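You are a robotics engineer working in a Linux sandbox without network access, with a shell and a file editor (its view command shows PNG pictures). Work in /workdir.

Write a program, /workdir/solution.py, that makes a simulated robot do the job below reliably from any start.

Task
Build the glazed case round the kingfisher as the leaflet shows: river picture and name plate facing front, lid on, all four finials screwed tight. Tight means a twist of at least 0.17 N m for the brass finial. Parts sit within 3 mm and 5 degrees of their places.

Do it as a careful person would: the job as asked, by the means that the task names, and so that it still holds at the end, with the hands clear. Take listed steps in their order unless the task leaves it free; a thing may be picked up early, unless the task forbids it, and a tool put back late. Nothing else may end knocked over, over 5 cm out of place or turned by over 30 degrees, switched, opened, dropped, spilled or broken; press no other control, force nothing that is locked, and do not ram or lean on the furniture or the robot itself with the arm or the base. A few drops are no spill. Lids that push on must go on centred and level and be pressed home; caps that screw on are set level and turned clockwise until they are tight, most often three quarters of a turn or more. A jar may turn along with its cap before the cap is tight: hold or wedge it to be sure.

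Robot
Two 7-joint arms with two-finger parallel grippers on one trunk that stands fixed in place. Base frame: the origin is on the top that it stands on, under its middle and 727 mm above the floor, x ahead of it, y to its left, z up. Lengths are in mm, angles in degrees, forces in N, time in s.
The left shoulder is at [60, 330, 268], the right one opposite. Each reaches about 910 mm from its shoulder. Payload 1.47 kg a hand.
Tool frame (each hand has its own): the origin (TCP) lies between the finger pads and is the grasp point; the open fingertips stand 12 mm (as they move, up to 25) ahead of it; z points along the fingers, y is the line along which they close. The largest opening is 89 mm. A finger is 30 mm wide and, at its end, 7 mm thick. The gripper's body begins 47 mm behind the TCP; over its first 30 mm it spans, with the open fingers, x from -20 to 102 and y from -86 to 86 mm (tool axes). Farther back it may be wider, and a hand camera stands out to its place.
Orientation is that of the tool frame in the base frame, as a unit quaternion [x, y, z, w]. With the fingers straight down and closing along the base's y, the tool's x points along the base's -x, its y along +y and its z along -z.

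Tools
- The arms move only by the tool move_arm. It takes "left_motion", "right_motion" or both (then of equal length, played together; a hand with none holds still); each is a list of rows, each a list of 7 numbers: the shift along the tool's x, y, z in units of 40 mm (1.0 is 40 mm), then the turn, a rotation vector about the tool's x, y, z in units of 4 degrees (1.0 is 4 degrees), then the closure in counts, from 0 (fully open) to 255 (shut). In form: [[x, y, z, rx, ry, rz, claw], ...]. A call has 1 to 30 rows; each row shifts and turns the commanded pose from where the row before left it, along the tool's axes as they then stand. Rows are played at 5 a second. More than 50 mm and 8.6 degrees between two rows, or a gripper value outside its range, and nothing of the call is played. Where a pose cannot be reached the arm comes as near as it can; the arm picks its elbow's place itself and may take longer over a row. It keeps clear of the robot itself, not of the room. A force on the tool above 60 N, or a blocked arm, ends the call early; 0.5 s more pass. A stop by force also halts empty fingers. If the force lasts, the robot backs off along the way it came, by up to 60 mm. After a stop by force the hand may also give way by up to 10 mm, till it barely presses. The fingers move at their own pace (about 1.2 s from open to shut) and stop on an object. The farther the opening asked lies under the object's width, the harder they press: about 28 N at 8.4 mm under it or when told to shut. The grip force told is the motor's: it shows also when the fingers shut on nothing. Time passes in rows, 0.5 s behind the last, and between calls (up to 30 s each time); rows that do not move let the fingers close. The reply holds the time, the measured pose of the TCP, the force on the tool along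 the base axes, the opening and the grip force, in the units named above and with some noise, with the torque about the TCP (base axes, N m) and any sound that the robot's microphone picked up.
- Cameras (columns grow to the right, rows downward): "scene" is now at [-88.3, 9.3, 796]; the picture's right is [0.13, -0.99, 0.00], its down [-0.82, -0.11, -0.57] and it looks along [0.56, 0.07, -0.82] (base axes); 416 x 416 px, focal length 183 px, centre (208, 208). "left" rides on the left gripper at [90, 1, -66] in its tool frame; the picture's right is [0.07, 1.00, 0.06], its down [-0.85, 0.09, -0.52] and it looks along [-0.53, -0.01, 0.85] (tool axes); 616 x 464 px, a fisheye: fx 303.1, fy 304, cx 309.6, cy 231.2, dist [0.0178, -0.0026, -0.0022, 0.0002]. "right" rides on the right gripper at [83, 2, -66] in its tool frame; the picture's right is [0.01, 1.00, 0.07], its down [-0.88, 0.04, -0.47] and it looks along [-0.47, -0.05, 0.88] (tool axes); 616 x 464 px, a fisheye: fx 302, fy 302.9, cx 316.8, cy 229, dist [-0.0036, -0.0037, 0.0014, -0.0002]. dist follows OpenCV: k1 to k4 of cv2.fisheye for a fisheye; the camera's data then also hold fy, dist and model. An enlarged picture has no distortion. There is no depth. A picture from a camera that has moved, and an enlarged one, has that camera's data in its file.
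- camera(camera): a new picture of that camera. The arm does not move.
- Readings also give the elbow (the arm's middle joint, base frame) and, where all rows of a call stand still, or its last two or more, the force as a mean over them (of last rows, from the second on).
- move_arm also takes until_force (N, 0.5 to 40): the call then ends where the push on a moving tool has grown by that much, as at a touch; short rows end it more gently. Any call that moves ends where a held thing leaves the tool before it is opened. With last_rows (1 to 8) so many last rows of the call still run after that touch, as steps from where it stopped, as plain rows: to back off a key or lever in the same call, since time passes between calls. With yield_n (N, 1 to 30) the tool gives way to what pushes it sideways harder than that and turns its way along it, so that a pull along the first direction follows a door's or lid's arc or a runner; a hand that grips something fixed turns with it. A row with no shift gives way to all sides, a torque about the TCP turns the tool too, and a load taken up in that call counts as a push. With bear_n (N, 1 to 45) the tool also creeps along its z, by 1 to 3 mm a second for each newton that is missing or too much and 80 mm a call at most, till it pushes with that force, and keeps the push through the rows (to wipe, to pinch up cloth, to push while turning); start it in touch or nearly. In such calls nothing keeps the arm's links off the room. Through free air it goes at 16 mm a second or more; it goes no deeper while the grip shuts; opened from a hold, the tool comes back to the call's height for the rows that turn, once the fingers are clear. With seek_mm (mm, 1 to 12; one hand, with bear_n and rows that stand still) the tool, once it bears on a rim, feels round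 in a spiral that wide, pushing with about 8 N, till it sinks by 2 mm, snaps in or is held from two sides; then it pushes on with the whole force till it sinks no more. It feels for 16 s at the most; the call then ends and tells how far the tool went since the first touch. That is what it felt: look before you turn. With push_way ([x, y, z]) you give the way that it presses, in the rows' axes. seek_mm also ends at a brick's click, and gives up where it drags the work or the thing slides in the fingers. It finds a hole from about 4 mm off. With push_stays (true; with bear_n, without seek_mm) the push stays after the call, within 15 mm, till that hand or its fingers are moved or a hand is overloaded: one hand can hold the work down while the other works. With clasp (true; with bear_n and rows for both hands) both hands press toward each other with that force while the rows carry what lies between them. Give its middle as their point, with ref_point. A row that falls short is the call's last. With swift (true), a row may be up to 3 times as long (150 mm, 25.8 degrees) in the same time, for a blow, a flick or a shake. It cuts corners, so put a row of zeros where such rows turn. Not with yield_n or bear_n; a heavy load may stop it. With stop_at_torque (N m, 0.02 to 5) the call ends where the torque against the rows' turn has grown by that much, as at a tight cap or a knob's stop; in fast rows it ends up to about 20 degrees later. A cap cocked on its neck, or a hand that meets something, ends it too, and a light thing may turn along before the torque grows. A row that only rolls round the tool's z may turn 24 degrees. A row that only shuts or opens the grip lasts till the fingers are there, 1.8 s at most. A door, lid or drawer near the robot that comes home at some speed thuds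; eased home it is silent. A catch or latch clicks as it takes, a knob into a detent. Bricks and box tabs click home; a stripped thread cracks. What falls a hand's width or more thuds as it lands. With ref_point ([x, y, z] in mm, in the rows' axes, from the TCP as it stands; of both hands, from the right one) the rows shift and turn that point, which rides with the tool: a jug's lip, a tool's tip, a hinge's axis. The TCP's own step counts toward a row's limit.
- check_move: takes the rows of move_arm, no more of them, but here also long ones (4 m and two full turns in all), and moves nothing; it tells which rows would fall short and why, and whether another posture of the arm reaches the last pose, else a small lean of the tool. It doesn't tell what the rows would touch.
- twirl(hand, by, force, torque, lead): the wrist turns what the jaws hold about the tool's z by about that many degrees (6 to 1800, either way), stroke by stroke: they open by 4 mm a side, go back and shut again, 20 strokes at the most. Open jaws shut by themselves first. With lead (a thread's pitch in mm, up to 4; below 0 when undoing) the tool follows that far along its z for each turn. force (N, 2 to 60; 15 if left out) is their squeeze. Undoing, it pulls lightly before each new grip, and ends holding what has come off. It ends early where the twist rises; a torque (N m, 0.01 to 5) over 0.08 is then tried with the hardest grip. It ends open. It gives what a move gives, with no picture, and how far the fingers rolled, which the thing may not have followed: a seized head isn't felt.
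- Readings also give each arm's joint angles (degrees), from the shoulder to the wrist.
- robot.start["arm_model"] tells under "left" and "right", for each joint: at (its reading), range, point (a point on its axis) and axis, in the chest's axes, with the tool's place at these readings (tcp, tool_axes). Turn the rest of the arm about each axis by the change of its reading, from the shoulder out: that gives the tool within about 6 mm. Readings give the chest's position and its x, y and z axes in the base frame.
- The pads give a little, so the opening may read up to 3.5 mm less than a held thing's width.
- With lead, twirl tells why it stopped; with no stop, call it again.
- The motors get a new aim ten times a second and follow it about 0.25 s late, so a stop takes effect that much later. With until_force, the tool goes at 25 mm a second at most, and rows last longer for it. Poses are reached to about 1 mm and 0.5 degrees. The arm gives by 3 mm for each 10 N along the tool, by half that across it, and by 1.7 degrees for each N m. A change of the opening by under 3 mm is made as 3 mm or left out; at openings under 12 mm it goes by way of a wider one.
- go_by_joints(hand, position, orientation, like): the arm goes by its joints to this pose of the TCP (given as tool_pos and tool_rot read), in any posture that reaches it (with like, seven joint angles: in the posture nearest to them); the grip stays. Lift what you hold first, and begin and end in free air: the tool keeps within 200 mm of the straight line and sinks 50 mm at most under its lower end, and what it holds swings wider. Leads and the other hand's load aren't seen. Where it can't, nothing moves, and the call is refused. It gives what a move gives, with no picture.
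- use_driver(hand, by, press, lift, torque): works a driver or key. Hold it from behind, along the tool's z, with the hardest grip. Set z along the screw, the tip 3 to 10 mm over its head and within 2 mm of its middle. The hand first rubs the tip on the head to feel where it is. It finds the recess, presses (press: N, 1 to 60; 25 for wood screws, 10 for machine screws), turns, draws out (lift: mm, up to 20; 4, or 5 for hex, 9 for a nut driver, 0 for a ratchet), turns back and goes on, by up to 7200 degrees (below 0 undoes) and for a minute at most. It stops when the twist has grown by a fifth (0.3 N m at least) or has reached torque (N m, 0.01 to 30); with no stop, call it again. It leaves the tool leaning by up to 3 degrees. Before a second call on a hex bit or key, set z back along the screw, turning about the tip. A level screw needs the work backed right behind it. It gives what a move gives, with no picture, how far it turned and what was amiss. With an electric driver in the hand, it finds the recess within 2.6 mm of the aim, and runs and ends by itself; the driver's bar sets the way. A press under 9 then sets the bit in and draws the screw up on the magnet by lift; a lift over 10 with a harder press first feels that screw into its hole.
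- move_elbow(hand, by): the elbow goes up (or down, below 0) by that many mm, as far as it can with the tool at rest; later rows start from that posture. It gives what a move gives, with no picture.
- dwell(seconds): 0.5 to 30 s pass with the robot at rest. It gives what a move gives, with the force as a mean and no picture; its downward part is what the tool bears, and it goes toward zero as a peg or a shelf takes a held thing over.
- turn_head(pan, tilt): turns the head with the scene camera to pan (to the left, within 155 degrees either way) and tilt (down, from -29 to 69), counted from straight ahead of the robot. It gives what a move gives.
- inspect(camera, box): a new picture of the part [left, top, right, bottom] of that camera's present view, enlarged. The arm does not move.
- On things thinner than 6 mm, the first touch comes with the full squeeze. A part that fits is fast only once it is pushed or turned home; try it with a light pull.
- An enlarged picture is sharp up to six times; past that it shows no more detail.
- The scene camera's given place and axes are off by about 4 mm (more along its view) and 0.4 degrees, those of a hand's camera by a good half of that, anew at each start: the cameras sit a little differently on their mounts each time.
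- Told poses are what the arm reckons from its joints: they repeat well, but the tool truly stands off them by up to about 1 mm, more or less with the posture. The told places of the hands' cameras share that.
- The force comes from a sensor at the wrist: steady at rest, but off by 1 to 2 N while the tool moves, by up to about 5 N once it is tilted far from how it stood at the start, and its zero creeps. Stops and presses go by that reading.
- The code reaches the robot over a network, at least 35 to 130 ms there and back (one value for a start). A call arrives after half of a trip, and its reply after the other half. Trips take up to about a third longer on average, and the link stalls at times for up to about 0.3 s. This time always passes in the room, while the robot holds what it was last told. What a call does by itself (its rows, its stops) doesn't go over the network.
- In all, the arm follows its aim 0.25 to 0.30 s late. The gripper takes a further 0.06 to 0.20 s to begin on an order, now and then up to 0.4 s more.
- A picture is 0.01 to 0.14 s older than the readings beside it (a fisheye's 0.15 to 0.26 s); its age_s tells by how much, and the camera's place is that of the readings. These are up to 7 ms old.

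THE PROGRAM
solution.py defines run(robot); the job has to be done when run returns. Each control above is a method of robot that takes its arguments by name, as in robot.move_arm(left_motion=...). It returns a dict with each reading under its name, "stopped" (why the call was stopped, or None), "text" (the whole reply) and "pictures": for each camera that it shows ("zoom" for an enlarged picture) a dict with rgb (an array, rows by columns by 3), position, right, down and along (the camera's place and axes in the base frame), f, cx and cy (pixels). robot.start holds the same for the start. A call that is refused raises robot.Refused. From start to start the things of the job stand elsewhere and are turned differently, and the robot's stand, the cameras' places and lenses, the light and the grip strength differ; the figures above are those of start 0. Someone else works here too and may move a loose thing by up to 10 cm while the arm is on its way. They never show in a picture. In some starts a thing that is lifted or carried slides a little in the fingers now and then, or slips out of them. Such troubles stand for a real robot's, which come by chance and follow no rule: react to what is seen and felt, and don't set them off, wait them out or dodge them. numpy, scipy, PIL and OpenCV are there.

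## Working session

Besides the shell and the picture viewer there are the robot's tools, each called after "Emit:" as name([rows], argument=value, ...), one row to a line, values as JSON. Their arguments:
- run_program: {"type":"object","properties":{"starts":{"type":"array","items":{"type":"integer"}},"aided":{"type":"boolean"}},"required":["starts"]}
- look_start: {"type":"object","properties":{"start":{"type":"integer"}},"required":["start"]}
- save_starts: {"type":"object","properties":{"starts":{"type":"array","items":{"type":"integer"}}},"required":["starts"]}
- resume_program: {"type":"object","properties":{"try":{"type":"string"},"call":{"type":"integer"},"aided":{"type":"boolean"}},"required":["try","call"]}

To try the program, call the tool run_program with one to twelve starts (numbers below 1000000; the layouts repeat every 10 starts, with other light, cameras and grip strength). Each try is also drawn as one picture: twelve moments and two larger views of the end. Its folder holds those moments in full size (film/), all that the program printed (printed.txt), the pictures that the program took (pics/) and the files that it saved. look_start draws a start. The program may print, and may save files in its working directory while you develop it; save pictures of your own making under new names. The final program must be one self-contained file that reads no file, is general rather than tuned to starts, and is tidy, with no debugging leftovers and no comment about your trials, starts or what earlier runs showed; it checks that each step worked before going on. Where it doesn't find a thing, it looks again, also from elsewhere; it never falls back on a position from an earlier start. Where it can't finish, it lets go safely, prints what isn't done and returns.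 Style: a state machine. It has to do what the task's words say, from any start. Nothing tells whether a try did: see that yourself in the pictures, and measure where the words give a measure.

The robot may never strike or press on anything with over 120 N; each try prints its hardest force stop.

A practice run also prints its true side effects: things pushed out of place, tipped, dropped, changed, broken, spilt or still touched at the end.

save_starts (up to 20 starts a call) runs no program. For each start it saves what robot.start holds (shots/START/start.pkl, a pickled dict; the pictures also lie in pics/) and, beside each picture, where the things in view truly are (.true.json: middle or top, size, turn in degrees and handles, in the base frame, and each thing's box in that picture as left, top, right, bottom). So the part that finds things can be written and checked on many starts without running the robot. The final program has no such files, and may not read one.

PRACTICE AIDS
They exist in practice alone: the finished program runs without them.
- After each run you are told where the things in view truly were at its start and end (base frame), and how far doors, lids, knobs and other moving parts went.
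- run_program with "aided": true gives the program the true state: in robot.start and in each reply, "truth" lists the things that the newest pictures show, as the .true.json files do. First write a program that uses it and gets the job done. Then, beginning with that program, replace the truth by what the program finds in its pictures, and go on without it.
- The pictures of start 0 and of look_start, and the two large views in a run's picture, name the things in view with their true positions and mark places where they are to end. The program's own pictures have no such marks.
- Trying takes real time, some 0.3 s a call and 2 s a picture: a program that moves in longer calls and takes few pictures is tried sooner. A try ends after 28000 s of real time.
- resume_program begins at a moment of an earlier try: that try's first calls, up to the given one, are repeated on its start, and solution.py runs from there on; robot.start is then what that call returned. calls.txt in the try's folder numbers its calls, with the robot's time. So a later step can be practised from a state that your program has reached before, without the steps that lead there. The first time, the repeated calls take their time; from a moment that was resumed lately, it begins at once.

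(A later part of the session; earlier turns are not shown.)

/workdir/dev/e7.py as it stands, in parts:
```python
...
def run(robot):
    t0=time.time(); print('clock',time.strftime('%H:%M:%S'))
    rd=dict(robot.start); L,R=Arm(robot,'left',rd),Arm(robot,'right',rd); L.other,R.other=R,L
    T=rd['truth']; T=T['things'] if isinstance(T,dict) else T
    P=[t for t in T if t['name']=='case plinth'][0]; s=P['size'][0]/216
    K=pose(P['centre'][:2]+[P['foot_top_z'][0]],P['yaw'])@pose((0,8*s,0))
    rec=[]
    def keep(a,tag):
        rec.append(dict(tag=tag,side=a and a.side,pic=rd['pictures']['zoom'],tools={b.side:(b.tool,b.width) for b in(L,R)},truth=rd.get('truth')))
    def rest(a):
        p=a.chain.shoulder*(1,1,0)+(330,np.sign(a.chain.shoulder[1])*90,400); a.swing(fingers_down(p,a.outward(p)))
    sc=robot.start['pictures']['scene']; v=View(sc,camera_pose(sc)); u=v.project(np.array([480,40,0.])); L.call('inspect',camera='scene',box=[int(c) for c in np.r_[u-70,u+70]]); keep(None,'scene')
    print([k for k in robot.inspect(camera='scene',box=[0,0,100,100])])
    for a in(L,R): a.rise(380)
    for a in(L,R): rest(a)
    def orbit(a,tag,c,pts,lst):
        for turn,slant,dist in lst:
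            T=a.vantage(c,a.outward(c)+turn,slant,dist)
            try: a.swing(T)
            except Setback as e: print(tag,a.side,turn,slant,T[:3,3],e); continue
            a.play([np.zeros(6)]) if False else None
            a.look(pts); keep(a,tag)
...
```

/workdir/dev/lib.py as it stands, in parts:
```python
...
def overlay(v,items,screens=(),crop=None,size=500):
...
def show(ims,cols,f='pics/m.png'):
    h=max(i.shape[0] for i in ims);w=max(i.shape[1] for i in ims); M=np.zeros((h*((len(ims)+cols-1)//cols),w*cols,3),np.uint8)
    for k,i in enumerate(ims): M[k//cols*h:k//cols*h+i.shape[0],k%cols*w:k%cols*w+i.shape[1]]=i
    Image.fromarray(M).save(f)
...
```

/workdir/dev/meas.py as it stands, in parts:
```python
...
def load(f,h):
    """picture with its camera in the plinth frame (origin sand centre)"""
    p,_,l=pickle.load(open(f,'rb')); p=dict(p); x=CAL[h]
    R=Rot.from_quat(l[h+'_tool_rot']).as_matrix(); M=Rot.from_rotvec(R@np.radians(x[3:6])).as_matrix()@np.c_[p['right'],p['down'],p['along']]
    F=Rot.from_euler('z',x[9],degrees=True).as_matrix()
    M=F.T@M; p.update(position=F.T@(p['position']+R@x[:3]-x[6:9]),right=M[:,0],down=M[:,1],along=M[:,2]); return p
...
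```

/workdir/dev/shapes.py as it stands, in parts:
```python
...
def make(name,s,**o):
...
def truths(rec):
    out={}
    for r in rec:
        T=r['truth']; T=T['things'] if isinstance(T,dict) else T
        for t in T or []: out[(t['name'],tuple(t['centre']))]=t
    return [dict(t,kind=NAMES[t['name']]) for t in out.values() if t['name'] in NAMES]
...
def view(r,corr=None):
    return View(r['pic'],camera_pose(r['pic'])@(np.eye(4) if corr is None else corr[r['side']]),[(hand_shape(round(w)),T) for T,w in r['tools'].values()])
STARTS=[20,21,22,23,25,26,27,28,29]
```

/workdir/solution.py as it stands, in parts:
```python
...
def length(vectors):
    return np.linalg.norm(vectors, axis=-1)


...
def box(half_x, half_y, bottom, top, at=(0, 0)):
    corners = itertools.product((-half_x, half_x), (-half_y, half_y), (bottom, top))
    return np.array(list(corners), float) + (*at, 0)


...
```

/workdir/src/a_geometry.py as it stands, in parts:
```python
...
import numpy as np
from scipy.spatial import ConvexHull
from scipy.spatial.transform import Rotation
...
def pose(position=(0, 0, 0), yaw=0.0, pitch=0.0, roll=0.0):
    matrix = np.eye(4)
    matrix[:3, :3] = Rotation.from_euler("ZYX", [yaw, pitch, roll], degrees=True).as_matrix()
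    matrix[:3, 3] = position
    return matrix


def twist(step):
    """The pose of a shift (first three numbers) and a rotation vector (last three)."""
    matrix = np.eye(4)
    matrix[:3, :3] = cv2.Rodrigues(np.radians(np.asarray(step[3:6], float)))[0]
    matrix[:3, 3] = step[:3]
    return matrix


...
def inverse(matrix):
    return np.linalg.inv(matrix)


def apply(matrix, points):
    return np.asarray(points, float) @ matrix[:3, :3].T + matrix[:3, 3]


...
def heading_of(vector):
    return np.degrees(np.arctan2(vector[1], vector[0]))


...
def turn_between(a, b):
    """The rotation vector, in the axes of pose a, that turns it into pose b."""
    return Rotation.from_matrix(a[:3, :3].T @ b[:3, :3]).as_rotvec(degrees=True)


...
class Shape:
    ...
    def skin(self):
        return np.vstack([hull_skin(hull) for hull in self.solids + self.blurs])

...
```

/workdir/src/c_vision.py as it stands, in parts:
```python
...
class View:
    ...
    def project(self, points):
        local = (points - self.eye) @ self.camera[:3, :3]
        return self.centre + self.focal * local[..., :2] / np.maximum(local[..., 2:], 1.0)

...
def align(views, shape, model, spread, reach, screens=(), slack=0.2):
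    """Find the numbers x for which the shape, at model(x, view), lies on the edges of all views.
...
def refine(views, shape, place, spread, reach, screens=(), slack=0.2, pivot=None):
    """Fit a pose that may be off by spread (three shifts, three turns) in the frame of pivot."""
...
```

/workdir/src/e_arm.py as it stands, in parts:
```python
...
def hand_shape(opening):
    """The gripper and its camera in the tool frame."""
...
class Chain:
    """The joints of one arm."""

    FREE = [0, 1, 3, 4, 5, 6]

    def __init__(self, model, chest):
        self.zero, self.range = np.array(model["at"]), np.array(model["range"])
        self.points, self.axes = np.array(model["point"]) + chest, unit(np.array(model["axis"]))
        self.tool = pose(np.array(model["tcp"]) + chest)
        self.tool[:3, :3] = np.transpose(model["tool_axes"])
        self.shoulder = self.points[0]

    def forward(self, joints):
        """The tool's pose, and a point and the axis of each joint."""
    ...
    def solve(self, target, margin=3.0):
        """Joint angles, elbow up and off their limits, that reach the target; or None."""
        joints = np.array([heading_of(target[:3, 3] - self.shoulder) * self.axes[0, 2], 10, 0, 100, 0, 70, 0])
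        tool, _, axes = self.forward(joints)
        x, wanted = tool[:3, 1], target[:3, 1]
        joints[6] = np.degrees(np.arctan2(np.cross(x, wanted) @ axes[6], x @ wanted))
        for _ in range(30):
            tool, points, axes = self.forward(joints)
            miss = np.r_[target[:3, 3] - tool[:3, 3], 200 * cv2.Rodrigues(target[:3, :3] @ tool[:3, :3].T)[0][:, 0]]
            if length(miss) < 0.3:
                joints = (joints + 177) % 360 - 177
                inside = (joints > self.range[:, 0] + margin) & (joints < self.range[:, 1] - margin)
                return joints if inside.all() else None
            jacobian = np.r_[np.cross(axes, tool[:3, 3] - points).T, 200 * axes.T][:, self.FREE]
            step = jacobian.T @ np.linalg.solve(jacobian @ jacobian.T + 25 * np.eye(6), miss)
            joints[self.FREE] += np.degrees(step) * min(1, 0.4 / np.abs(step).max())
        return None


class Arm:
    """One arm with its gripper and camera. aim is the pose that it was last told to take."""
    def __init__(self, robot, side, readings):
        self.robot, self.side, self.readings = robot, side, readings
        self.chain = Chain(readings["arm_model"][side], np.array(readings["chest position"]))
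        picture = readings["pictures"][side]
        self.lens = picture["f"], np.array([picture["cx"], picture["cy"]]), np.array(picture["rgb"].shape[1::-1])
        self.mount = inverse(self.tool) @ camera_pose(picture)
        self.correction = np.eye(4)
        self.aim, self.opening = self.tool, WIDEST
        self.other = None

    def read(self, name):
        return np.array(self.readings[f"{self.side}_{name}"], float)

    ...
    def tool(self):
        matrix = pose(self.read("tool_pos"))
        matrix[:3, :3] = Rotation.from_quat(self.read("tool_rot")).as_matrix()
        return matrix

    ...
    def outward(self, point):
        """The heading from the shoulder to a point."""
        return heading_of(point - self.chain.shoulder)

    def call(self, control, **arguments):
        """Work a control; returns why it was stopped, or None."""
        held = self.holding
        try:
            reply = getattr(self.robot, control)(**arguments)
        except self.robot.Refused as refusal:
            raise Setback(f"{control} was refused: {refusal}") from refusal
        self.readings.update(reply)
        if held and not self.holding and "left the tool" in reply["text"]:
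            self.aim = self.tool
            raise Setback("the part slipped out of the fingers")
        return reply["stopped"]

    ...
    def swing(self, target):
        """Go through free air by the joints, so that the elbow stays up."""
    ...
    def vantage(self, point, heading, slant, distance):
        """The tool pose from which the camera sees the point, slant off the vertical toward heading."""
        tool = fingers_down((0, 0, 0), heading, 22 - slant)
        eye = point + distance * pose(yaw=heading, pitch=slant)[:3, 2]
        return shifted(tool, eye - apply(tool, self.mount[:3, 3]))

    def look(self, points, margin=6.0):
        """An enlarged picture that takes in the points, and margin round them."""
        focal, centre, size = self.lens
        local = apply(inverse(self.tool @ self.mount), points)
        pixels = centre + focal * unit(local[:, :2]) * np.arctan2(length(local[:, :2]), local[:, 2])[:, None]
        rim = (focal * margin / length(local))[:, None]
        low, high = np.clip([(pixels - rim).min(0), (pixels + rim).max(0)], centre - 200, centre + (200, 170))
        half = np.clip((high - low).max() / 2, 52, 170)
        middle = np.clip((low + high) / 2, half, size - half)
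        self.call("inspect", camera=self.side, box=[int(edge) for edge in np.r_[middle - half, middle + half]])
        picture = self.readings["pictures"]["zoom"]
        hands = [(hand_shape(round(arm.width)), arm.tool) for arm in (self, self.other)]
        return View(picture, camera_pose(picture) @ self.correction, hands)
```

```bash
cd /workdir && cat > dev/m8.py <<'E'
exec(open('dev/lib.py').read()); exec(open('dev/shapes.py').read())
ims=[]
for st in [20,26,27]:
    rec=pickle.load(open(f'runs/010_start{st}/rec.pkl','rb')); t=[t for t in truths(rec) if t['kind']=='plinth'][0]
    s=t['size'][0]/216; pl=make('plinth',s); P0=pose(t['centre'][:2]+[t['foot_top_z'][0]],t['yaw'])@pose((0,8*s,0))
    for h in('left','right'):
        print(st,h)
        for r in rec:
            if r['tag']=='cal' and r['side']==h:
                v=view(r)
                model=lambda x,v: v.camera@np.diag([1+x[6]/100,1+x[6]/100,1,1])@inverse(v.camera@twist(x[:6]))@P0
                x,q=align([v],pl,model,[4,4,6,.6,.6,.6,2],8); T=model(x,v)
                y,q2=align([v],pl,lambda y,v:model(x+y,v),[4,4,6,.6,.6,.6,2],2)
                print('  ',x,round(q,2),x+y,round(q2,2),(inverse(r['tools'][h][0])@v.camera)[:3,3],r['pic']['age_s'])
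                if st==20 and h=='right': ims.append(overlay(v,[(pl,model(x+y,v))],size=616))
show(ims,3)
E
python dev/m8.py
```

```text
20 left
   [-2.29 -0.24  6.15  0.27  0.4  -0.16 -0.29] 0.85 [-2.35 -0.25  6.28  0.26  0.41 -0.16 -0.33] 0.85 [ 93.17  -2.46 -69.5 ] 0.163
   [-2.13 -0.71  4.52  0.19  0.21 -0.19 -0.06] 0.85 [-2.15 -0.7   4.65  0.19  0.22 -0.19 -0.11] 0.85 [ 93.07  -2.16 -69.73] 0.191
   [-0.89 -0.68  6.5   0.13  0.18 -0.16 -0.18] 0.89 [-0.91 -0.68  6.53  0.13  0.18 -0.16 -0.2 ] 0.89 [ 93.27  -2.1  -69.72] 0.186
   [-0.08 -1.2   5.56  0.06  0.08 -0.17 -0.04] 0.93 [-0.07 -1.22  5.61  0.06  0.08 -0.17 -0.06] 0.92 [ 93.28  -1.8  -69.69] 0.188
   [-0.38 -0.35  5.45  0.24  0.21 -0.25  0.08] 0.87 [-0.37 -0.41  5.48  0.23  0.21 -0.25  0.07] 0.87 [ 92.54  -2.23 -69.57] 0.176
   [ 0.37  0.93  6.98  0.15  0.09 -0.09 -0.36] 0.91 [ 0.38  0.95  6.94  0.15  0.09 -0.09 -0.35] 0.91 [ 93.46  -2.45 -69.38] 0.17
20 right
   [-2.43  1.16  1.1   0.12  0.38 -0.15  0.07] 0.74 [-2.44  1.18  1.09  0.12  0.39 -0.16  0.08] 0.74 [ 90.76   2.45 -66.87] 0.216
   [-0.89  0.61  1.06  0.04  0.26 -0.11 -0.15] 0.83 [-0.9   0.62  1.06  0.05  0.26 -0.11 -0.16] 0.84 [ 90.45   2.17 -66.63] 0.218
   [ 0.34 -0.02  1.86  0.13  0.27 -0.19 -0.01] 0.8 [ 0.34 -0.02  1.87  0.13  0.27 -0.2  -0.02] 0.8 [ 90.5    2.13 -67.02] 0.209
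   [-0.32  1.22  1.52  0.02  0.41 -0.34  0.06] 0.81 [-0.34  1.23  1.51  0.03  0.42 -0.35  0.06] 0.81 [ 90.29   2.13 -67.14] 0.22
   [-0.95 -1.03  3.01 -0.25  0.11 -0.21 -0.15] 0.77 [-0.94 -1.05  3.09 -0.25  0.11 -0.21 -0.17] 0.77 [ 89.85   2.37 -67.23] 0.228
   [-0.69  1.36  2.63 -0.05  0.29 -0.32 -0.24] 0.81 [-0.69  1.36  2.63 -0.05  0.29 -0.32 -0.24] 0.81 [ 90.45   2.33 -66.85] 0.236
26 left
   [-0.05  2.34 -0.45 -0.28 -0.37  0.23 -0.85] 0.79 [-0.04  2.35 -0.44 -0.28 -0.38  0.23 -0.86] 0.79 [ 88.92  -4.45 -68.62] 0.245
   [-1.29  1.98 -2.68 -0.16 -0.23  0.04 -0.18] 0.8 [-1.28  2.03 -2.75 -0.16 -0.23  0.04 -0.15] 0.8 [ 88.72  -4.2  -68.48] 0.223
   [-1.73  1.99 -2.99 -0.06 -0.24  0.19  0.05] 0.83 [-1.73  1.98 -3.   -0.06 -0.24  0.19  0.06] 0.83 [ 88.71  -4.51 -68.65] 0.216
   [-1.02  1.34 -2.87 -0.18 -0.25  0.08 -0.06] 0.88 [-1.02  1.35 -2.89 -0.18 -0.25  0.08 -0.05] 0.88 [ 88.59  -4.36 -68.31] 0.221
   [-0.43  1.07 -3.37 -0.17 -0.22 -0.    0.22] 0.8 [-0.43  1.08 -3.45 -0.17 -0.22 -0.    0.25] 0.8 [ 88.47  -4.51 -68.74] 0.215
   [ 0.66  1.69 -1.33 -0.41 -0.38 -0.01 -0.32] 0.86 [ 0.67  1.69 -1.39 -0.41 -0.39 -0.01 -0.3 ] 0.86 [ 88.81  -4.13 -68.81] 0.241
26 right
   [ 0.19  0.12 -0.13 -0.18 -0.11  0.59 -0.33] 0.82 [ 0.19  0.11 -0.06 -0.18 -0.11  0.59 -0.35] 0.82 [ 90.76  -0.92 -63.93] 0.218
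   [ 0.66  1.86 -0.46 -0.15 -0.14  0.37 -0.11] 0.88 [ 0.67  1.88 -0.47 -0.14 -0.14  0.37 -0.1 ] 0.88 [ 91.02  -1.16 -64.05] 0.196
   [ 0.41  0.82 -0.09 -0.07 -0.    0.77 -0.22] 0.88 [ 0.39  0.81 -0.07 -0.07 -0.    0.78 -0.23] 0.88 [ 90.77  -1.2  -63.72] 0.201
   [-0.12  1.57 -0.03 -0.11 -0.12  0.53 -0.02] 0.88 [-0.13  1.59 -0.11 -0.11 -0.12  0.53  0.  ] 0.88 [ 90.88  -1.05 -64.05] 0.206
   [-0.18  0.9   0.47 -0.18 -0.08  0.41 -0.44] 0.83 [-0.18  0.9   0.51 -0.18 -0.08  0.41 -0.46] 0.83 [ 91.06  -1.11 -63.36] 0.211
   [-0.04  1.53 -1.05 -0.16  0.02  0.74 -0.19] 0.86 [-0.02  1.53 -1.09 -0.16  0.02  0.74 -0.18] 0.86 [ 91.39  -1.76 -63.35] 0.213
27 left
   [ 2.21  1.42  0.76 -0.37 -0.04  0.32 -0.76] 0.84 [ 2.21  1.41  0.81 -0.37 -0.03  0.32 -0.78] 0.84 [ 93.43   5.26 -68.11] 0.214
   [ 0.81  1.92 -0.47 -0.24  0.23  0.33 -0.22] 0.83 [ 0.81  1.94 -0.48 -0.24  0.23  0.33 -0.21] 0.83 [ 93.66   5.98 -68.08] 0.202
   [ 1.05  1.16 -0.97 -0.22  0.3   0.47 -0.13] 0.86 [ 1.02  1.14 -0.94 -0.22  0.3   0.47 -0.15] 0.86 [ 93.47   5.19 -68.32] 0.23
   [ 1.06  1.53 -1.54 -0.39  0.01  0.24 -0.02] 0.89 [ 1.02  1.54 -1.54 -0.39  0.02  0.24 -0.02] 0.89 [ 93.51   5.44 -67.94] 0.198
   [ 1.33  0.92 -1.38 -0.29 -0.06  0.08 -0.06] 0.83 [ 1.35  0.92 -1.34 -0.29 -0.06  0.08 -0.08] 0.83 [ 93.6    5.5  -68.07] 0.213
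   [ 1.09  1.87 -0.74 -0.17  0.04  0.39 -0.26] 0.88 [ 1.09  1.87 -0.73 -0.17  0.04  0.39 -0.26] 0.88 [ 93.89   5.12 -67.89] 0.222
27 right
   [ 2.97 -2.59 -3.36 -0.16  0.01  0.46  0.37] 0.83 [ 2.98 -2.59 -3.5  -0.16  0.01  0.46  0.42] 0.83 [ 86.01   1.65 -68.89] 0.217
   [ 1.58 -2.33 -2.54 -0.35  0.04  0.18 -0.05] 0.86 [ 1.58 -2.36 -2.52 -0.36  0.04  0.18 -0.05] 0.86 [ 85.84   2.18 -68.72] 0.219
   [ 1.25 -3.68 -2.81 -0.11  0.05  0.78 -0.04] 0.89 [ 1.24 -3.69 -2.82 -0.11  0.05  0.78 -0.04] 0.89 [ 85.82   2.2  -68.73] 0.203
   [ 1.76 -2.97 -2.66 -0.27 -0.02  0.34  0.05] 0.86 [ 1.79 -3.03 -2.63 -0.28 -0.03  0.34  0.03] 0.86 [ 86.1    2.07 -68.37] 0.212
   [ 2.93 -5.88 -1.11 -0.58 -0.28  0.2  -0.3 ] 0.84 [ 2.95 -5.93 -1.09 -0.59 -0.28  0.2  -0.31] 0.84 [ 85.34   2.22 -69.26] 0.203
   [ 1.98 -3.07 -1.54 -0.21  0.15  0.37 -0.21] 0.86 [ 1.98 -3.1  -1.52 -0.21  0.15  0.37 -0.22] 0.86 [ 86.05   1.95 -69.03] 0.215
```

```bash
cd /workdir && sed -i 's/^from scipy.spatial import ConvexHull/from scipy.optimize import least_squares\nfrom scipy.spatial import ConvexHull/' src/a_geometry.py && cat >> src/c_vision.py <<'E'
def calibrate(views, shape, rough):
    """From views of one camera round a shape: the camera's correction, the shape's pose and relative size."""
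    spread = np.array([2, 2, 4, 0.3, 0.3, 0.3, 10, 10, 10, 0.15, 0.15, 3, 0.03])

    def model(x, view):
        seen_as = view.camera @ inverse(view.camera @ twist(x[:6]))
        return seen_as @ rough @ twist(x[6:12]) @ np.diag([1 + x[12]] * 3 + [1])

    seen = []
    for view in views:
        x, support = align([view], shape, lambda x, v: model(np.r_[np.zeros(6), x], v), (7, 7, 9, .5, .5, 2, 0), 10)
        if support > 0.55:
            seen.append((view, view.project(apply(model(np.r_[np.zeros(6), x], view), shape.skin[::40]))))
    if len(seen) < 3:
        return None

    def misses(x):
        pixels = [view.project(apply(model(x * spread, view), shape.skin[::40])) - found for view, found in seen]
        return np.r_[np.ravel(pixels) / 4, x]

    x = least_squares(misses, np.zeros(len(spread))).x * spread
    x += align([view for view, _ in seen], shape, lambda more, view: model(x + more, view), spread, 1.5, slack=0.4)[0]
    return twist(x[:6]), rough @ twist(x[6:12]), 1 + x[12]


E
cat > dev/m7.py <<'E'
exec(open('dev/lib.py').read()); exec(open('dev/shapes.py').read())
out={}
for st in STARTS:
    rec=pickle.load(open(f'runs/010_start{st}/rec.pkl','rb')); t=[t for t in truths(rec) if t['kind']=='plinth'][0]
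    s=t['size'][0]/216; pl=make('plinth',s); P0=pose(t['centre'][:2]+[t['foot_top_z'][0]],t['yaw'])@pose((0,8*s,0))
    print(st,'true',P0[:3,3],t['yaw'],np.round(np.array(t['size'])/(216,160,185.6)*100,2)); out[st]={}
    for h in('left','right'):
        V=[view(r) for r in rec if r['tag']=='cal' and r['side']==h]; t0=time.time()
        C,P,k=calibrate(V,pl,P0)
        for v in V: v.camera=v.camera@C
        q=refine(V,make('plinth',s*k),P,[.01]*6,1)[1]
        print('   ',h[0],C[:3,3],turn_between(pose(),C),P[:3,3],np.degrees(P[:2,2]),'%.2f %.4f %.2f %.1fs'%(heading_of(P[:,0]),s*k,q,time.time()-t0))
        out[st][h]=C; out[st]['P'+h]=P; out[st]['s'+h]=s*k
pickle.dump(out,open('dev/cal10.pkl','wb'))
E
python dev/m7.py
```

```text
20 true [518.69  34.94   1.  ] 58.0 [93.06 93.12 93.21]
    l [0.61 0.77 6.75] [ 0.23 -0.21  0.32] [518.2   35.39   4.36] [-0.08  0.04] 57.39 0.9201 0.73 0.8s
    r [2.08 0.22 6.73] [ 0.25 -0.47  0.59] [518.6   36.05  -0.01] [-0.11 -0.13] 56.96 0.9197 0.60 0.6s
21 true [446.39   1.12   3.  ] 37.0 [95.83 95.62 95.91]
    l [-1.11 -0.7  -3.02] [-0.21  0.11 -0.12] [447.08   0.97   2.45] [-0.02  0.1 ] 36.84 0.9564 0.76 0.8s
    r [ 0.76 -0.79  6.26] [-0.16  0.38 -0.42] [446.41   1.65   3.59] [-0.06 -0.03] 37.56 0.9372 0.68 0.7s
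22 true [528.98   0.38   1.  ] 54.0 [93.06 93.12 93.21]
    l [-0.31 -2.9   7.74] [ 0.1   0.34 -0.77] [528.22   0.3    0.11] [0.17 0.1 ] 54.09 0.9100 0.74 0.7s
    r [ 0.72 -0.49 -1.89] [ 0.11  0.55 -0.43] [528.14   1.53   1.64] [ 0.1  -0.16] 53.98 0.9223 0.68 0.6s
23 true [451.18  25.96  -1.  ] 39.0 [95.83 95.62 95.91]
    l [ 0.99 -1.35  7.44] [0.2  0.19 0.1 ] [451.21  26.49  -0.99] [-0.07 -0.01] 39.19 0.9419 0.70 0.8s
    r [ 4.22 -2.53  6.31] [ 0.19 -0.24  0.52] [451.2   25.7   -0.76] [-0.02  0.06] 38.82 0.9439 0.76 0.7s
25 true [430.64  53.17   4.  ] 46.0 [93.06 93.12 93.21]
    l [0.66 0.23 6.57] [ 0.06 -0.22 -0.17] [430.96  53.85   1.86] [ 0.07 -0.06] 46.06 0.9208 0.68 0.7s
    r [ 1.26 -2.58  5.27] [-0.01 -0.04 -0.09] [430.97  54.14   2.49] [-0.04 -0.1 ] 45.82 0.9235 0.70 0.6s
26 true [437.32  -4.21   2.  ] 39.0 [93.06 93.12 93.21]
    l [-0.83  1.14  4.52] [-0.14 -0.18 -0.06] [436.52  -3.84   3.53] [ 0.04 -0.05] 39.19 0.9082 0.71 0.7s
    r [0.45 0.14 9.08] [ 0.1  -0.17  0.34] [437.83  -3.94   1.42] [-0.13 -0.08] 39.23 0.9070 0.65 0.7s
27 true [439.85  35.33   4.  ] 44.0 [92.59 92.5  92.67]
    l [0.89 1.15 1.05] [-0.24  0.12  0.07] [440.1   34.76   3.58] [-0.03  0.11] 44.28 0.9204 0.71 0.8s
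    r [ 1.98 -5.34  3.52] [-0.12  0.13 -0.13] [440.81  35.27   0.25] [-0.13 -0.03] 44.66 0.9182 0.59 0.7s
28 true [460.52  11.93   2.  ] 48.0 [92.13 92.5  92.67]
    l [2.51 0.45 1.62] [ 0.38 -0.43  0.67] [460.31  12.39   0.38] [-0.05 -0.1 ] 47.03 0.9216 0.68 0.8s
    r [-1.68 -3.82  1.34] [-0.08 -0.16 -0.06] [459.98  12.53   0.11] [ 0.03 -0.02] 47.66 0.9129 0.74 0.6s
29 true [530.78 125.8    0.  ] 76.0 [93.06 93.12 93.21]
    l [-2.73 -2.36  1.59] [ 0.03 -0.24  0.01] [530.85 125.97  -1.64] [0.01 0.03] 76.51 0.9202 0.65 0.8s
    r [-0.42 -1.57 -1.3 ] [-0.01  0.08  0.  ] [530.19 125.07   1.27] [ 0.06 -0.05] 76.23 0.9325 0.85 0.4s
```

```bash
cd /workdir && python - <<'E'
s=open('src/c_vision.py').read()
i=s.index("def calibrate(")
s=s[:i]+'''def calibrate(views, shape, rough):
    """From views of one camera round a shape: the camera's correction, the shape's pose and relative size."""
    spread = np.array([2, 2, 4, 0.3, 0.3, 0.3, 10, 10, 10, 0.15, 0.15, 3, 0.03])
    fits = [(view, *refine([view], shape, rough, (7, 7, 12, 0.5, 0.5, 2), 10)) for view in views]
    fits = [(view, inverse(view.camera) @ place @ pose(shape.middle)) for view, place, support in fits if support > 0.6]
    if len(fits) < 4:
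        return None

    def misses(x):
        rows, x = [x], x * spread
        middle = rough @ twist(x[6:12]) @ pose(shape.middle * (1 + x[12]))
        for view, seen in fits:
            expected = inverse(view.camera @ twist(x[:6])) @ middle
            rows += [(expected[:3, 3] - seen[:3, 3] * (1 + x[12])) / 0.4, turn_between(seen, expected) / 0.08]
        return np.concatenate(rows)

    x = least_squares(misses, np.zeros(len(spread)), loss="soft_l1", f_scale=2).x * spread
    return twist(x[:6]), rough @ twist(x[6:12]), 1 + x[12]


'''
open('src/c_vision.py','w').write(s)
s=open('src/e_arm.py').read()
s=s.replace('''        focal, centre, size = self.lens
''','''        if self.moved:
            self.call("dwell", seconds=0.6)
        focal, centre, size = self.lens
''')
s=s.replace('''        self.readings.update(reply)
''','''        self.readings.update(reply)
        self.moved = control not in ("dwell", "inspect")
''')
s=s.replace("        self.other = None\n","        self.moved = False\n        self.other = None\n")
s=s.replace('''    def look(self''','''    def orbit(self, point, count, slants, distances, floor):
        """So many poses that look at the point from as different sides as the arm can reach above floor."""
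        poses = [self.vantage(point, self.outward(point) + turn, slant, distance)
                 for turn in range(-150, 151, 30) for slant in slants for distance in distances]
        poses = [tool for tool in poses if tool[2, 3] > floor and self.chain.solve(tool) is not None]
        marks = np.array([apply(tool, [self.mount[:3, 3], (0, 0, -150), (0, 100, 0)]).ravel() for tool in poses])
        chosen = [0] if poses else []
        while 0 < len(chosen) < min(count, len(poses)):
            chosen.append(length(marks[:, None] - marks[chosen]).min(1).argmax())
        return [poses[k] for k in sorted(chosen, reverse=bool(self.read("joint angles")[6] < 0))]

    def look(self''')
s=s.replace("return joints if inside.all() else None","return joints if inside.all() and joints[3] > self.STRAIGHTEST else None")
s=s.replace("    FREE = [0, 1, 3, 4, 5, 6]\n","    FREE = [0, 1, 3, 4, 5, 6]\n    STRAIGHTEST = 45\n")
open('src/e_arm.py','w').write(s)
s=open('dev/e7.py').read()
i=s.index("    def orbit(")
s=s[:i]+'''    def orbit(a,tag,pts,lst):
        for k,T in enumerate(lst):
            try: a.swing(T)
            except Setback as e: print(tag,a.side,T[:3,3],e); continue
            a.look(pts); keep(a,tag)
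            if tag=='cal' and k==2: a.moved=True; a.look(pts); keep(a,'again')
    for a,x in((L,265),(R,-280)):
        pts=apply(K,s*np.r_[box(108,80,0,38,(0,-8)),box(85,52,0,186)])
        orbit(a,'cal',pts,a.orbit(apply(K,(0,0,70)),7,(0,22,42),(250,400),225))
        pts=apply(K,s*np.r_[box(135,150,0,1,(x,50)),box(110,125,100,101,(x,50))])
        orbit(a,'survey',pts,a.orbit(apply(K,(x*s,50*s,40)),4,(22,),(370,),225))
        c=apply(K,(0,0,215)); h=min((P['yaw']+45+90*k for k in range(-4,4)),key=lambda h:abs(h-100*np.sign(a.chain.shoulder[1])))
        orbit(a,'watch',apply(K,box(85,52,120,300)),[a.vantage(c,h,80,385)])
        rest(a)
    pickle.dump(rec,open('rec.pkl','wb')); print('real',time.time()-t0,'sim',rd['time'])
'''
s=s.replace("    print([k for k in robot.inspect(camera='scene',box=[0,0,100,100])])\n","").replace("; print('clock',time.strftime('%H:%M:%S'))","")
open('dev/e7.py','w').write(s)
E
cat src/a_*.py src/c_*.py src/e_*.py dev/e7.py > solution.py; python - <<'E'
exec(open('/workdir/dev/lib.py').read())
st=pickle.load(open('/workdir/shots/7/start.pkl','rb'))
for side,c in(('left',(445,30,70.)),('right',(531,125,70.))):
  a=Arm(None,side,st); t=time.time()
  for T in a.orbit(np.array(c),7,(0,22,42),(250,400),225): print(T[:3,3],a.chain.solve(T), apply(T,hand_shape(89).corners)[:,2].min().round(), round(time.time()-t,2))
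for j4 in (10,20,23,30,45,60): print(j4,length(a.chain.forward(np.array([0,60,0,j4,0,70,0]))[1][5]-a.chain.shoulder))
E
```

```text
[436.72  29.64 233.3 ] [  38.55    2.17    0.    113.53    0.     64.31 -149.36] 222.0 0.05
[282.47  51.07 332.13] [  60.91  -34.81    0.    135.64  -17.17   67.76 -122.06] 317.0 0.05
[479.12  71.38 374.46] [  21.12    7.3     0.     85.67   21.06   93.44 -106.71] 359.0 0.05
[ 345.49 -100.22  332.13] [ 64.92  14.64   0.    81.92 -17.76  92.7  -62.4 ] 317.0 0.06
[496.69  -8.35 372.37] [37.75 17.05  0.   71.44  0.   91.52 -0.16] 361.0 0.06
[544.51 160.22 332.13] [10.77 14.04  0.   82.71 17.74 92.56 62.2 ] 317.0 0.06
[381.98 181.29 332.13] [ 15.25 -35.32   0.   135.99  17.07  67.81 122.45] 317.0 0.06
[376.29 163.73 336.61] [ 65.12  18.55   0.    78.19 -20.02  80.62 -96.07] 322.0 0.13
[486.11 163.71 225.13] [ 56.28  43.22   0.    56.56 -19.6   84.94 -75.18] 210.0 0.13
[540.29  65.54 374.78] [ 31.58  25.17   0.    63.63  21.03  84.62 -73.22] 360.0 0.13
[528.99 130.55 235.97] [44.49 40.77  0.   57.54  0.01 81.67  0.47] 224.0 0.13
[474.86 146.69 374.78] [ 56.84  28.24   0.    58.97 -21.01  86.23  73.  ] 360.0 0.13
[574.82 -28.35 336.61] [22.7  21.1   0.   74.56 19.98 81.71 96.23] 322.0 0.13
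[535.51 121.2  235.97] [ 43.5   40.18   0.    58.53   0.01  81.28 149.48] 224.0 0.13
10 644.6702935383332
20 648.5467451555744
23 648.7541130098695
30 647.5209301176444
45 636.8182929303008
60 615.299469269629
```

```bash
cd /workdir && sed -i 's/STRAIGHTEST = 45/STRAIGHTEST = 40/' src/e_arm.py && cat src/a_*.py src/c_*.py src/e_*.py dev/e7.py > solution.py
```

```text
(no output)
```

Emit:
run_program(starts=[20,21,26,29], aided=true)

```text
start 20: the program ran to its end; ended at 111 s after 83 calls; force stops 0; side effects: none; picture: runs/011_start20/film.png
truly, at the start (base frame, mm): case plinth middle [525.0, 31.0, 88.0], turned 58.0 degrees; grooved pillar middle [460.0, -137.0, 64.0], turned -18.0 degrees; grooved pillar middle [451.0, -173.0, 64.0], turned 106.0 degrees; grooved pillar middle [407.0, -124.0, 64.0], turned 135.0 degrees; grooved pillar middle [390.0, -159.0, 64.0], turned -119.0 degrees; painted backdrop middle [261.0, -78.0, 66.0], turned 58.0 degrees; narrow pane middle [263.0, -206.0, 66.0], turned 58.0 degrees; narrow pane middle [326.0, -246.0, 66.0], turned 58.0 degrees; wide pane middle [340.0, -84.0, 66.0], turned 58.0 degrees; kingfisher middle [666.0, 146.0, 63.0], turned 58.0 degrees; reed tuft middle [713.0, 221.0, 53.0], turned 19.0 degrees; river pebble middle [748.0, 276.0, 20.0], turned -65.0 degrees; kingfisher name plate middle [398.0, -286.0, 19.0], turned -122.0 degrees; case lid middle [551.0, 313.0, 24.0], turned 58.0 degrees; brass finial middle [596.0, 193.0, 14.0], turned 88.0 degrees; brass finial middle [631.0, 232.0, 14.0], turned -64.0 degrees
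truly, at the end (base frame, mm): case plinth middle [525.0, 31.0, 88.0], turned 58.0 degrees; grooved pillar middle [460.0, -137.0, 64.0], turned -18.0 degrees; grooved pillar middle [451.0, -173.0, 64.0], turned 106.0 degrees; grooved pillar middle [407.0, -124.0, 64.0], turned 135.0 degrees; grooved pillar middle [390.0, -159.0, 64.0], turned -119.0 degrees; painted backdrop middle [261.0, -78.0, 66.0], turned 58.0 degrees; narrow pane middle [263.0, -206.0, 66.0], turned 58.0 degrees; narrow pane middle [326.0, -246.0, 66.0], turned 58.0 degrees; wide pane middle [340.0, -84.0, 66.0], turned 58.0 degrees; kingfisher middle [666.0, 146.0, 63.0], turned 58.0 degrees; reed tuft middle [713.0, 221.0, 53.0], turned 19.0 degrees; river pebble middle [748.0, 276.0, 20.0], turned -65.0 degrees; kingfisher name plate middle [398.0, -286.0, 19.0], turned -122.0 degrees; case lid middle [551.0, 313.0, 24.0], turned 58.0 degrees; brass finial middle [596.0, 193.0, 14.0], turned 88.0 degrees; brass finial middle [631.0, 232.0, 14.0], turned -64.0 degrees
real 117.23936033248901 sim 111.0

start 21: the program ran to its end; ended at 111 s after 83 calls; force stops 0; side effects: none; picture: runs/011_start21/film.png
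truly, at the start (base frame, mm): case plinth middle [451.0, -5.0, 92.0], turned 37.0 degrees; grooved pillar middle [331.0, -140.0, 67.0], turned 130.0 degrees; grooved pillar middle [302.0, -178.0, 67.0], turned -144.0 degrees; grooved pillar middle [291.0, -109.0, 67.0], turned 124.0 degrees; grooved pillar middle [248.0, -163.0, 67.0], turned -15.0 degrees; painted backdrop middle [159.0, -13.0, 69.0], turned 37.0 degrees; narrow pane middle [114.0, -137.0, 69.0], turned 37.0 degrees; narrow pane middle [160.0, -198.0, 69.0], turned 37.0 degrees; wide pane middle [232.0, -48.0, 69.0], turned 37.0 degrees; kingfisher middle [629.0, 54.0, 66.0], turned 37.0 degrees; reed tuft middle [701.0, 109.0, 56.0], turned -52.0 degrees; river pebble middle [755.0, 149.0, 22.0], turned -162.0 degrees; kingfisher name plate middle [214.0, -263.0, 21.0], turned -145.0 degrees; case lid middle [579.0, 256.0, 26.0], turned 37.0 degrees; brass finial middle [584.0, 98.0, 16.0], turned -129.0 degrees; brass finial middle [611.0, 125.0, 16.0], turned -34.0 degrees
truly, at the end (base frame, mm): case plinth middle [451.0, -5.0, 92.0], turned 37.0 degrees; grooved pillar middle [331.0, -140.0, 67.0], turned 130.0 degrees; grooved pillar middle [302.0, -178.0, 67.0], turned -144.0 degrees; grooved pillar middle [291.0, -109.0, 67.0], turned 124.0 degrees; grooved pillar middle [248.0, -163.0, 67.0], turned -15.0 degrees; painted backdrop middle [159.0, -13.0, 69.0], turned 37.0 degrees; narrow pane middle [114.0, -137.0, 69.0], turned 37.0 degrees; narrow pane middle [160.0, -198.0, 69.0], turned 37.0 degrees; wide pane middle [232.0, -48.0, 69.0], turned 37.0 degrees; kingfisher middle [629.0, 54.0, 66.0], turned 37.0 degrees; reed tuft middle [701.0, 109.0, 56.0], turned -52.0 degrees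; river pebble middle [755.0, 149.0, 22.0], turned -162.0 degrees; kingfisher name plate middle [214.0, -263.0, 21.0], turned -145.0 degrees; case lid middle [579.0, 256.0, 26.0], turned 37.0 degrees; brass finial middle [584.0, 98.0, 16.0], turned -129.0 degrees; brass finial middle [611.0, 125.0, 16.0], turned -34.0 degrees
real 117.14730095863342 sim 110.6

start 26: the program ran to its end; ended at 107 s after 83 calls; force stops 0; side effects: none; picture: runs/011_start26/film.png
truly, at the start (base frame, mm): case plinth middle [442.0, -10.0, 89.0], turned 39.0 degrees; grooved pillar middle [346.0, -169.0, 65.0], turned -145.0 degrees; grooved pillar middle [285.0, -215.0, 65.0], turned 55.0 degrees; grooved pillar middle [300.0, -129.0, 65.0], turned -116.0 degrees; grooved pillar middle [255.0, -148.0, 65.0], turned -37.0 degrees; painted backdrop middle [232.0, -61.0, 67.0], turned 39.0 degrees; narrow pane middle [120.0, -152.0, 67.0], turned 39.0 degrees; narrow pane middle [167.0, -210.0, 67.0], turned 39.0 degrees; wide pane middle [159.0, -30.0, 67.0], turned 39.0 degrees; kingfisher middle [612.0, 55.0, 64.0], turned 39.0 degrees; reed tuft middle [680.0, 111.0, 54.0], turned 41.0 degrees; river pebble middle [731.0, 152.0, 21.0], turned 66.0 degrees; kingfisher name plate middle [223.0, -270.0, 20.0], turned -141.0 degrees; case lid middle [555.0, 249.0, 25.0], turned 39.0 degrees; brass finial middle [564.0, 86.0, 15.0], turned 76.0 degrees; brass finial middle [612.0, 120.0, 15.0], turned -55.0 degrees
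truly, at the end (base frame, mm): case plinth middle [442.0, -10.0, 89.0], turned 39.0 degrees; grooved pillar middle [346.0, -169.0, 65.0], turned -145.0 degrees; grooved pillar middle [285.0, -215.0, 65.0], turned 55.0 degrees; grooved pillar middle [300.0, -129.0, 65.0], turned -116.0 degrees; grooved pillar middle [255.0, -148.0, 65.0], turned -37.0 degrees; painted backdrop middle [232.0, -61.0, 67.0], turned 39.0 degrees; narrow pane middle [120.0, -152.0, 67.0], turned 39.0 degrees; narrow pane middle [167.0, -210.0, 67.0], turned 39.0 degrees; wide pane middle [159.0, -30.0, 67.0], turned 39.0 degrees; kingfisher middle [612.0, 55.0, 64.0], turned 39.0 degrees; reed tuft middle [680.0, 111.0, 54.0], turned 41.0 degrees; river pebble middle [731.0, 152.0, 21.0], turned 66.0 degrees; kingfisher name plate middle [223.0, -270.0, 20.0], turned -141.0 degrees; case lid middle [555.0, 249.0, 25.0], turned 39.0 degrees; brass finial middle [564.0, 86.0, 15.0], turned 76.0 degrees; brass finial middle [612.0, 120.0, 15.0], turned -55.0 degrees
real 113.31991171836853 sim 106.6

start 29: the program ran to its end; ended at 111 s after 80 calls; force stops 0; side effects: none; picture: runs/011_start29/film.png
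truly, at the start (base frame, mm): case plinth middle [538.0, 124.0, 87.0], turned 76.0 degrees; grooved pillar middle [540.0, -74.0, 63.0], turned -115.0 degrees; grooved pillar middle [527.0, -143.0, 63.0], turned -13.0 degrees; grooved pillar middle [498.0, -53.0, 63.0], turned -87.0 degrees; grooved pillar middle [471.0, -99.0, 63.0], turned -39.0 degrees; painted backdrop middle [324.0, -63.0, 65.0], turned 76.0 degrees; narrow pane middle [366.0, -184.0, 65.0], turned 76.0 degrees; narrow pane middle [438.0, -202.0, 65.0], turned 76.0 degrees; wide pane middle [400.0, -44.0, 65.0], turned 76.0 degrees; kingfisher middle [635.0, 277.0, 62.0], turned 76.0 degrees; reed tuft middle [656.0, 363.0, 51.0], turned 155.0 degrees; river pebble middle [671.0, 426.0, 19.0], turned -143.0 degrees; kingfisher name plate middle [519.0, -216.0, 18.0], turned -104.0 degrees; case lid middle [473.0, 398.0, 22.0], turned 76.0 degrees; brass finial middle [578.0, 266.0, 13.0], turned -52.0 degrees; brass finial middle [573.0, 337.0, 13.0], turned 76.0 degrees
truly, at the end (base frame, mm): case plinth middle [538.0, 124.0, 87.0], turned 76.0 degrees; grooved pillar middle [540.0, -74.0, 63.0], turned -115.0 degrees; grooved pillar middle [527.0, -143.0, 63.0], turned -13.0 degrees; grooved pillar middle [498.0, -53.0, 63.0], turned -87.0 degrees; grooved pillar middle [471.0, -99.0, 63.0], turned -39.0 degrees; painted backdrop middle [324.0, -63.0, 65.0], turned 76.0 degrees; narrow pane middle [366.0, -184.0, 65.0], turned 76.0 degrees; narrow pane middle [438.0, -202.0, 65.0], turned 76.0 degrees; wide pane middle [400.0, -44.0, 65.0], turned 76.0 degrees; kingfisher middle [635.0, 277.0, 62.0], turned 76.0 degrees; reed tuft middle [656.0, 363.0, 51.0], turned 155.0 degrees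; river pebble middle [671.0, 426.0, 19.0], turned -143.0 degrees; kingfisher name plate middle [519.0, -216.0, 18.0], turned -104.0 degrees; case lid middle [473.0, 398.0, 22.0], turned 76.0 degrees; brass finial middle [578.0, 266.0, 13.0], turned -52.0 degrees; brass finial middle [573.0, 337.0, 13.0], turned 76.0 degrees
watch right [ 670.9 -110.7  319.8] a pose is out of reach
real 112.26899194717407 sim 110.7
```

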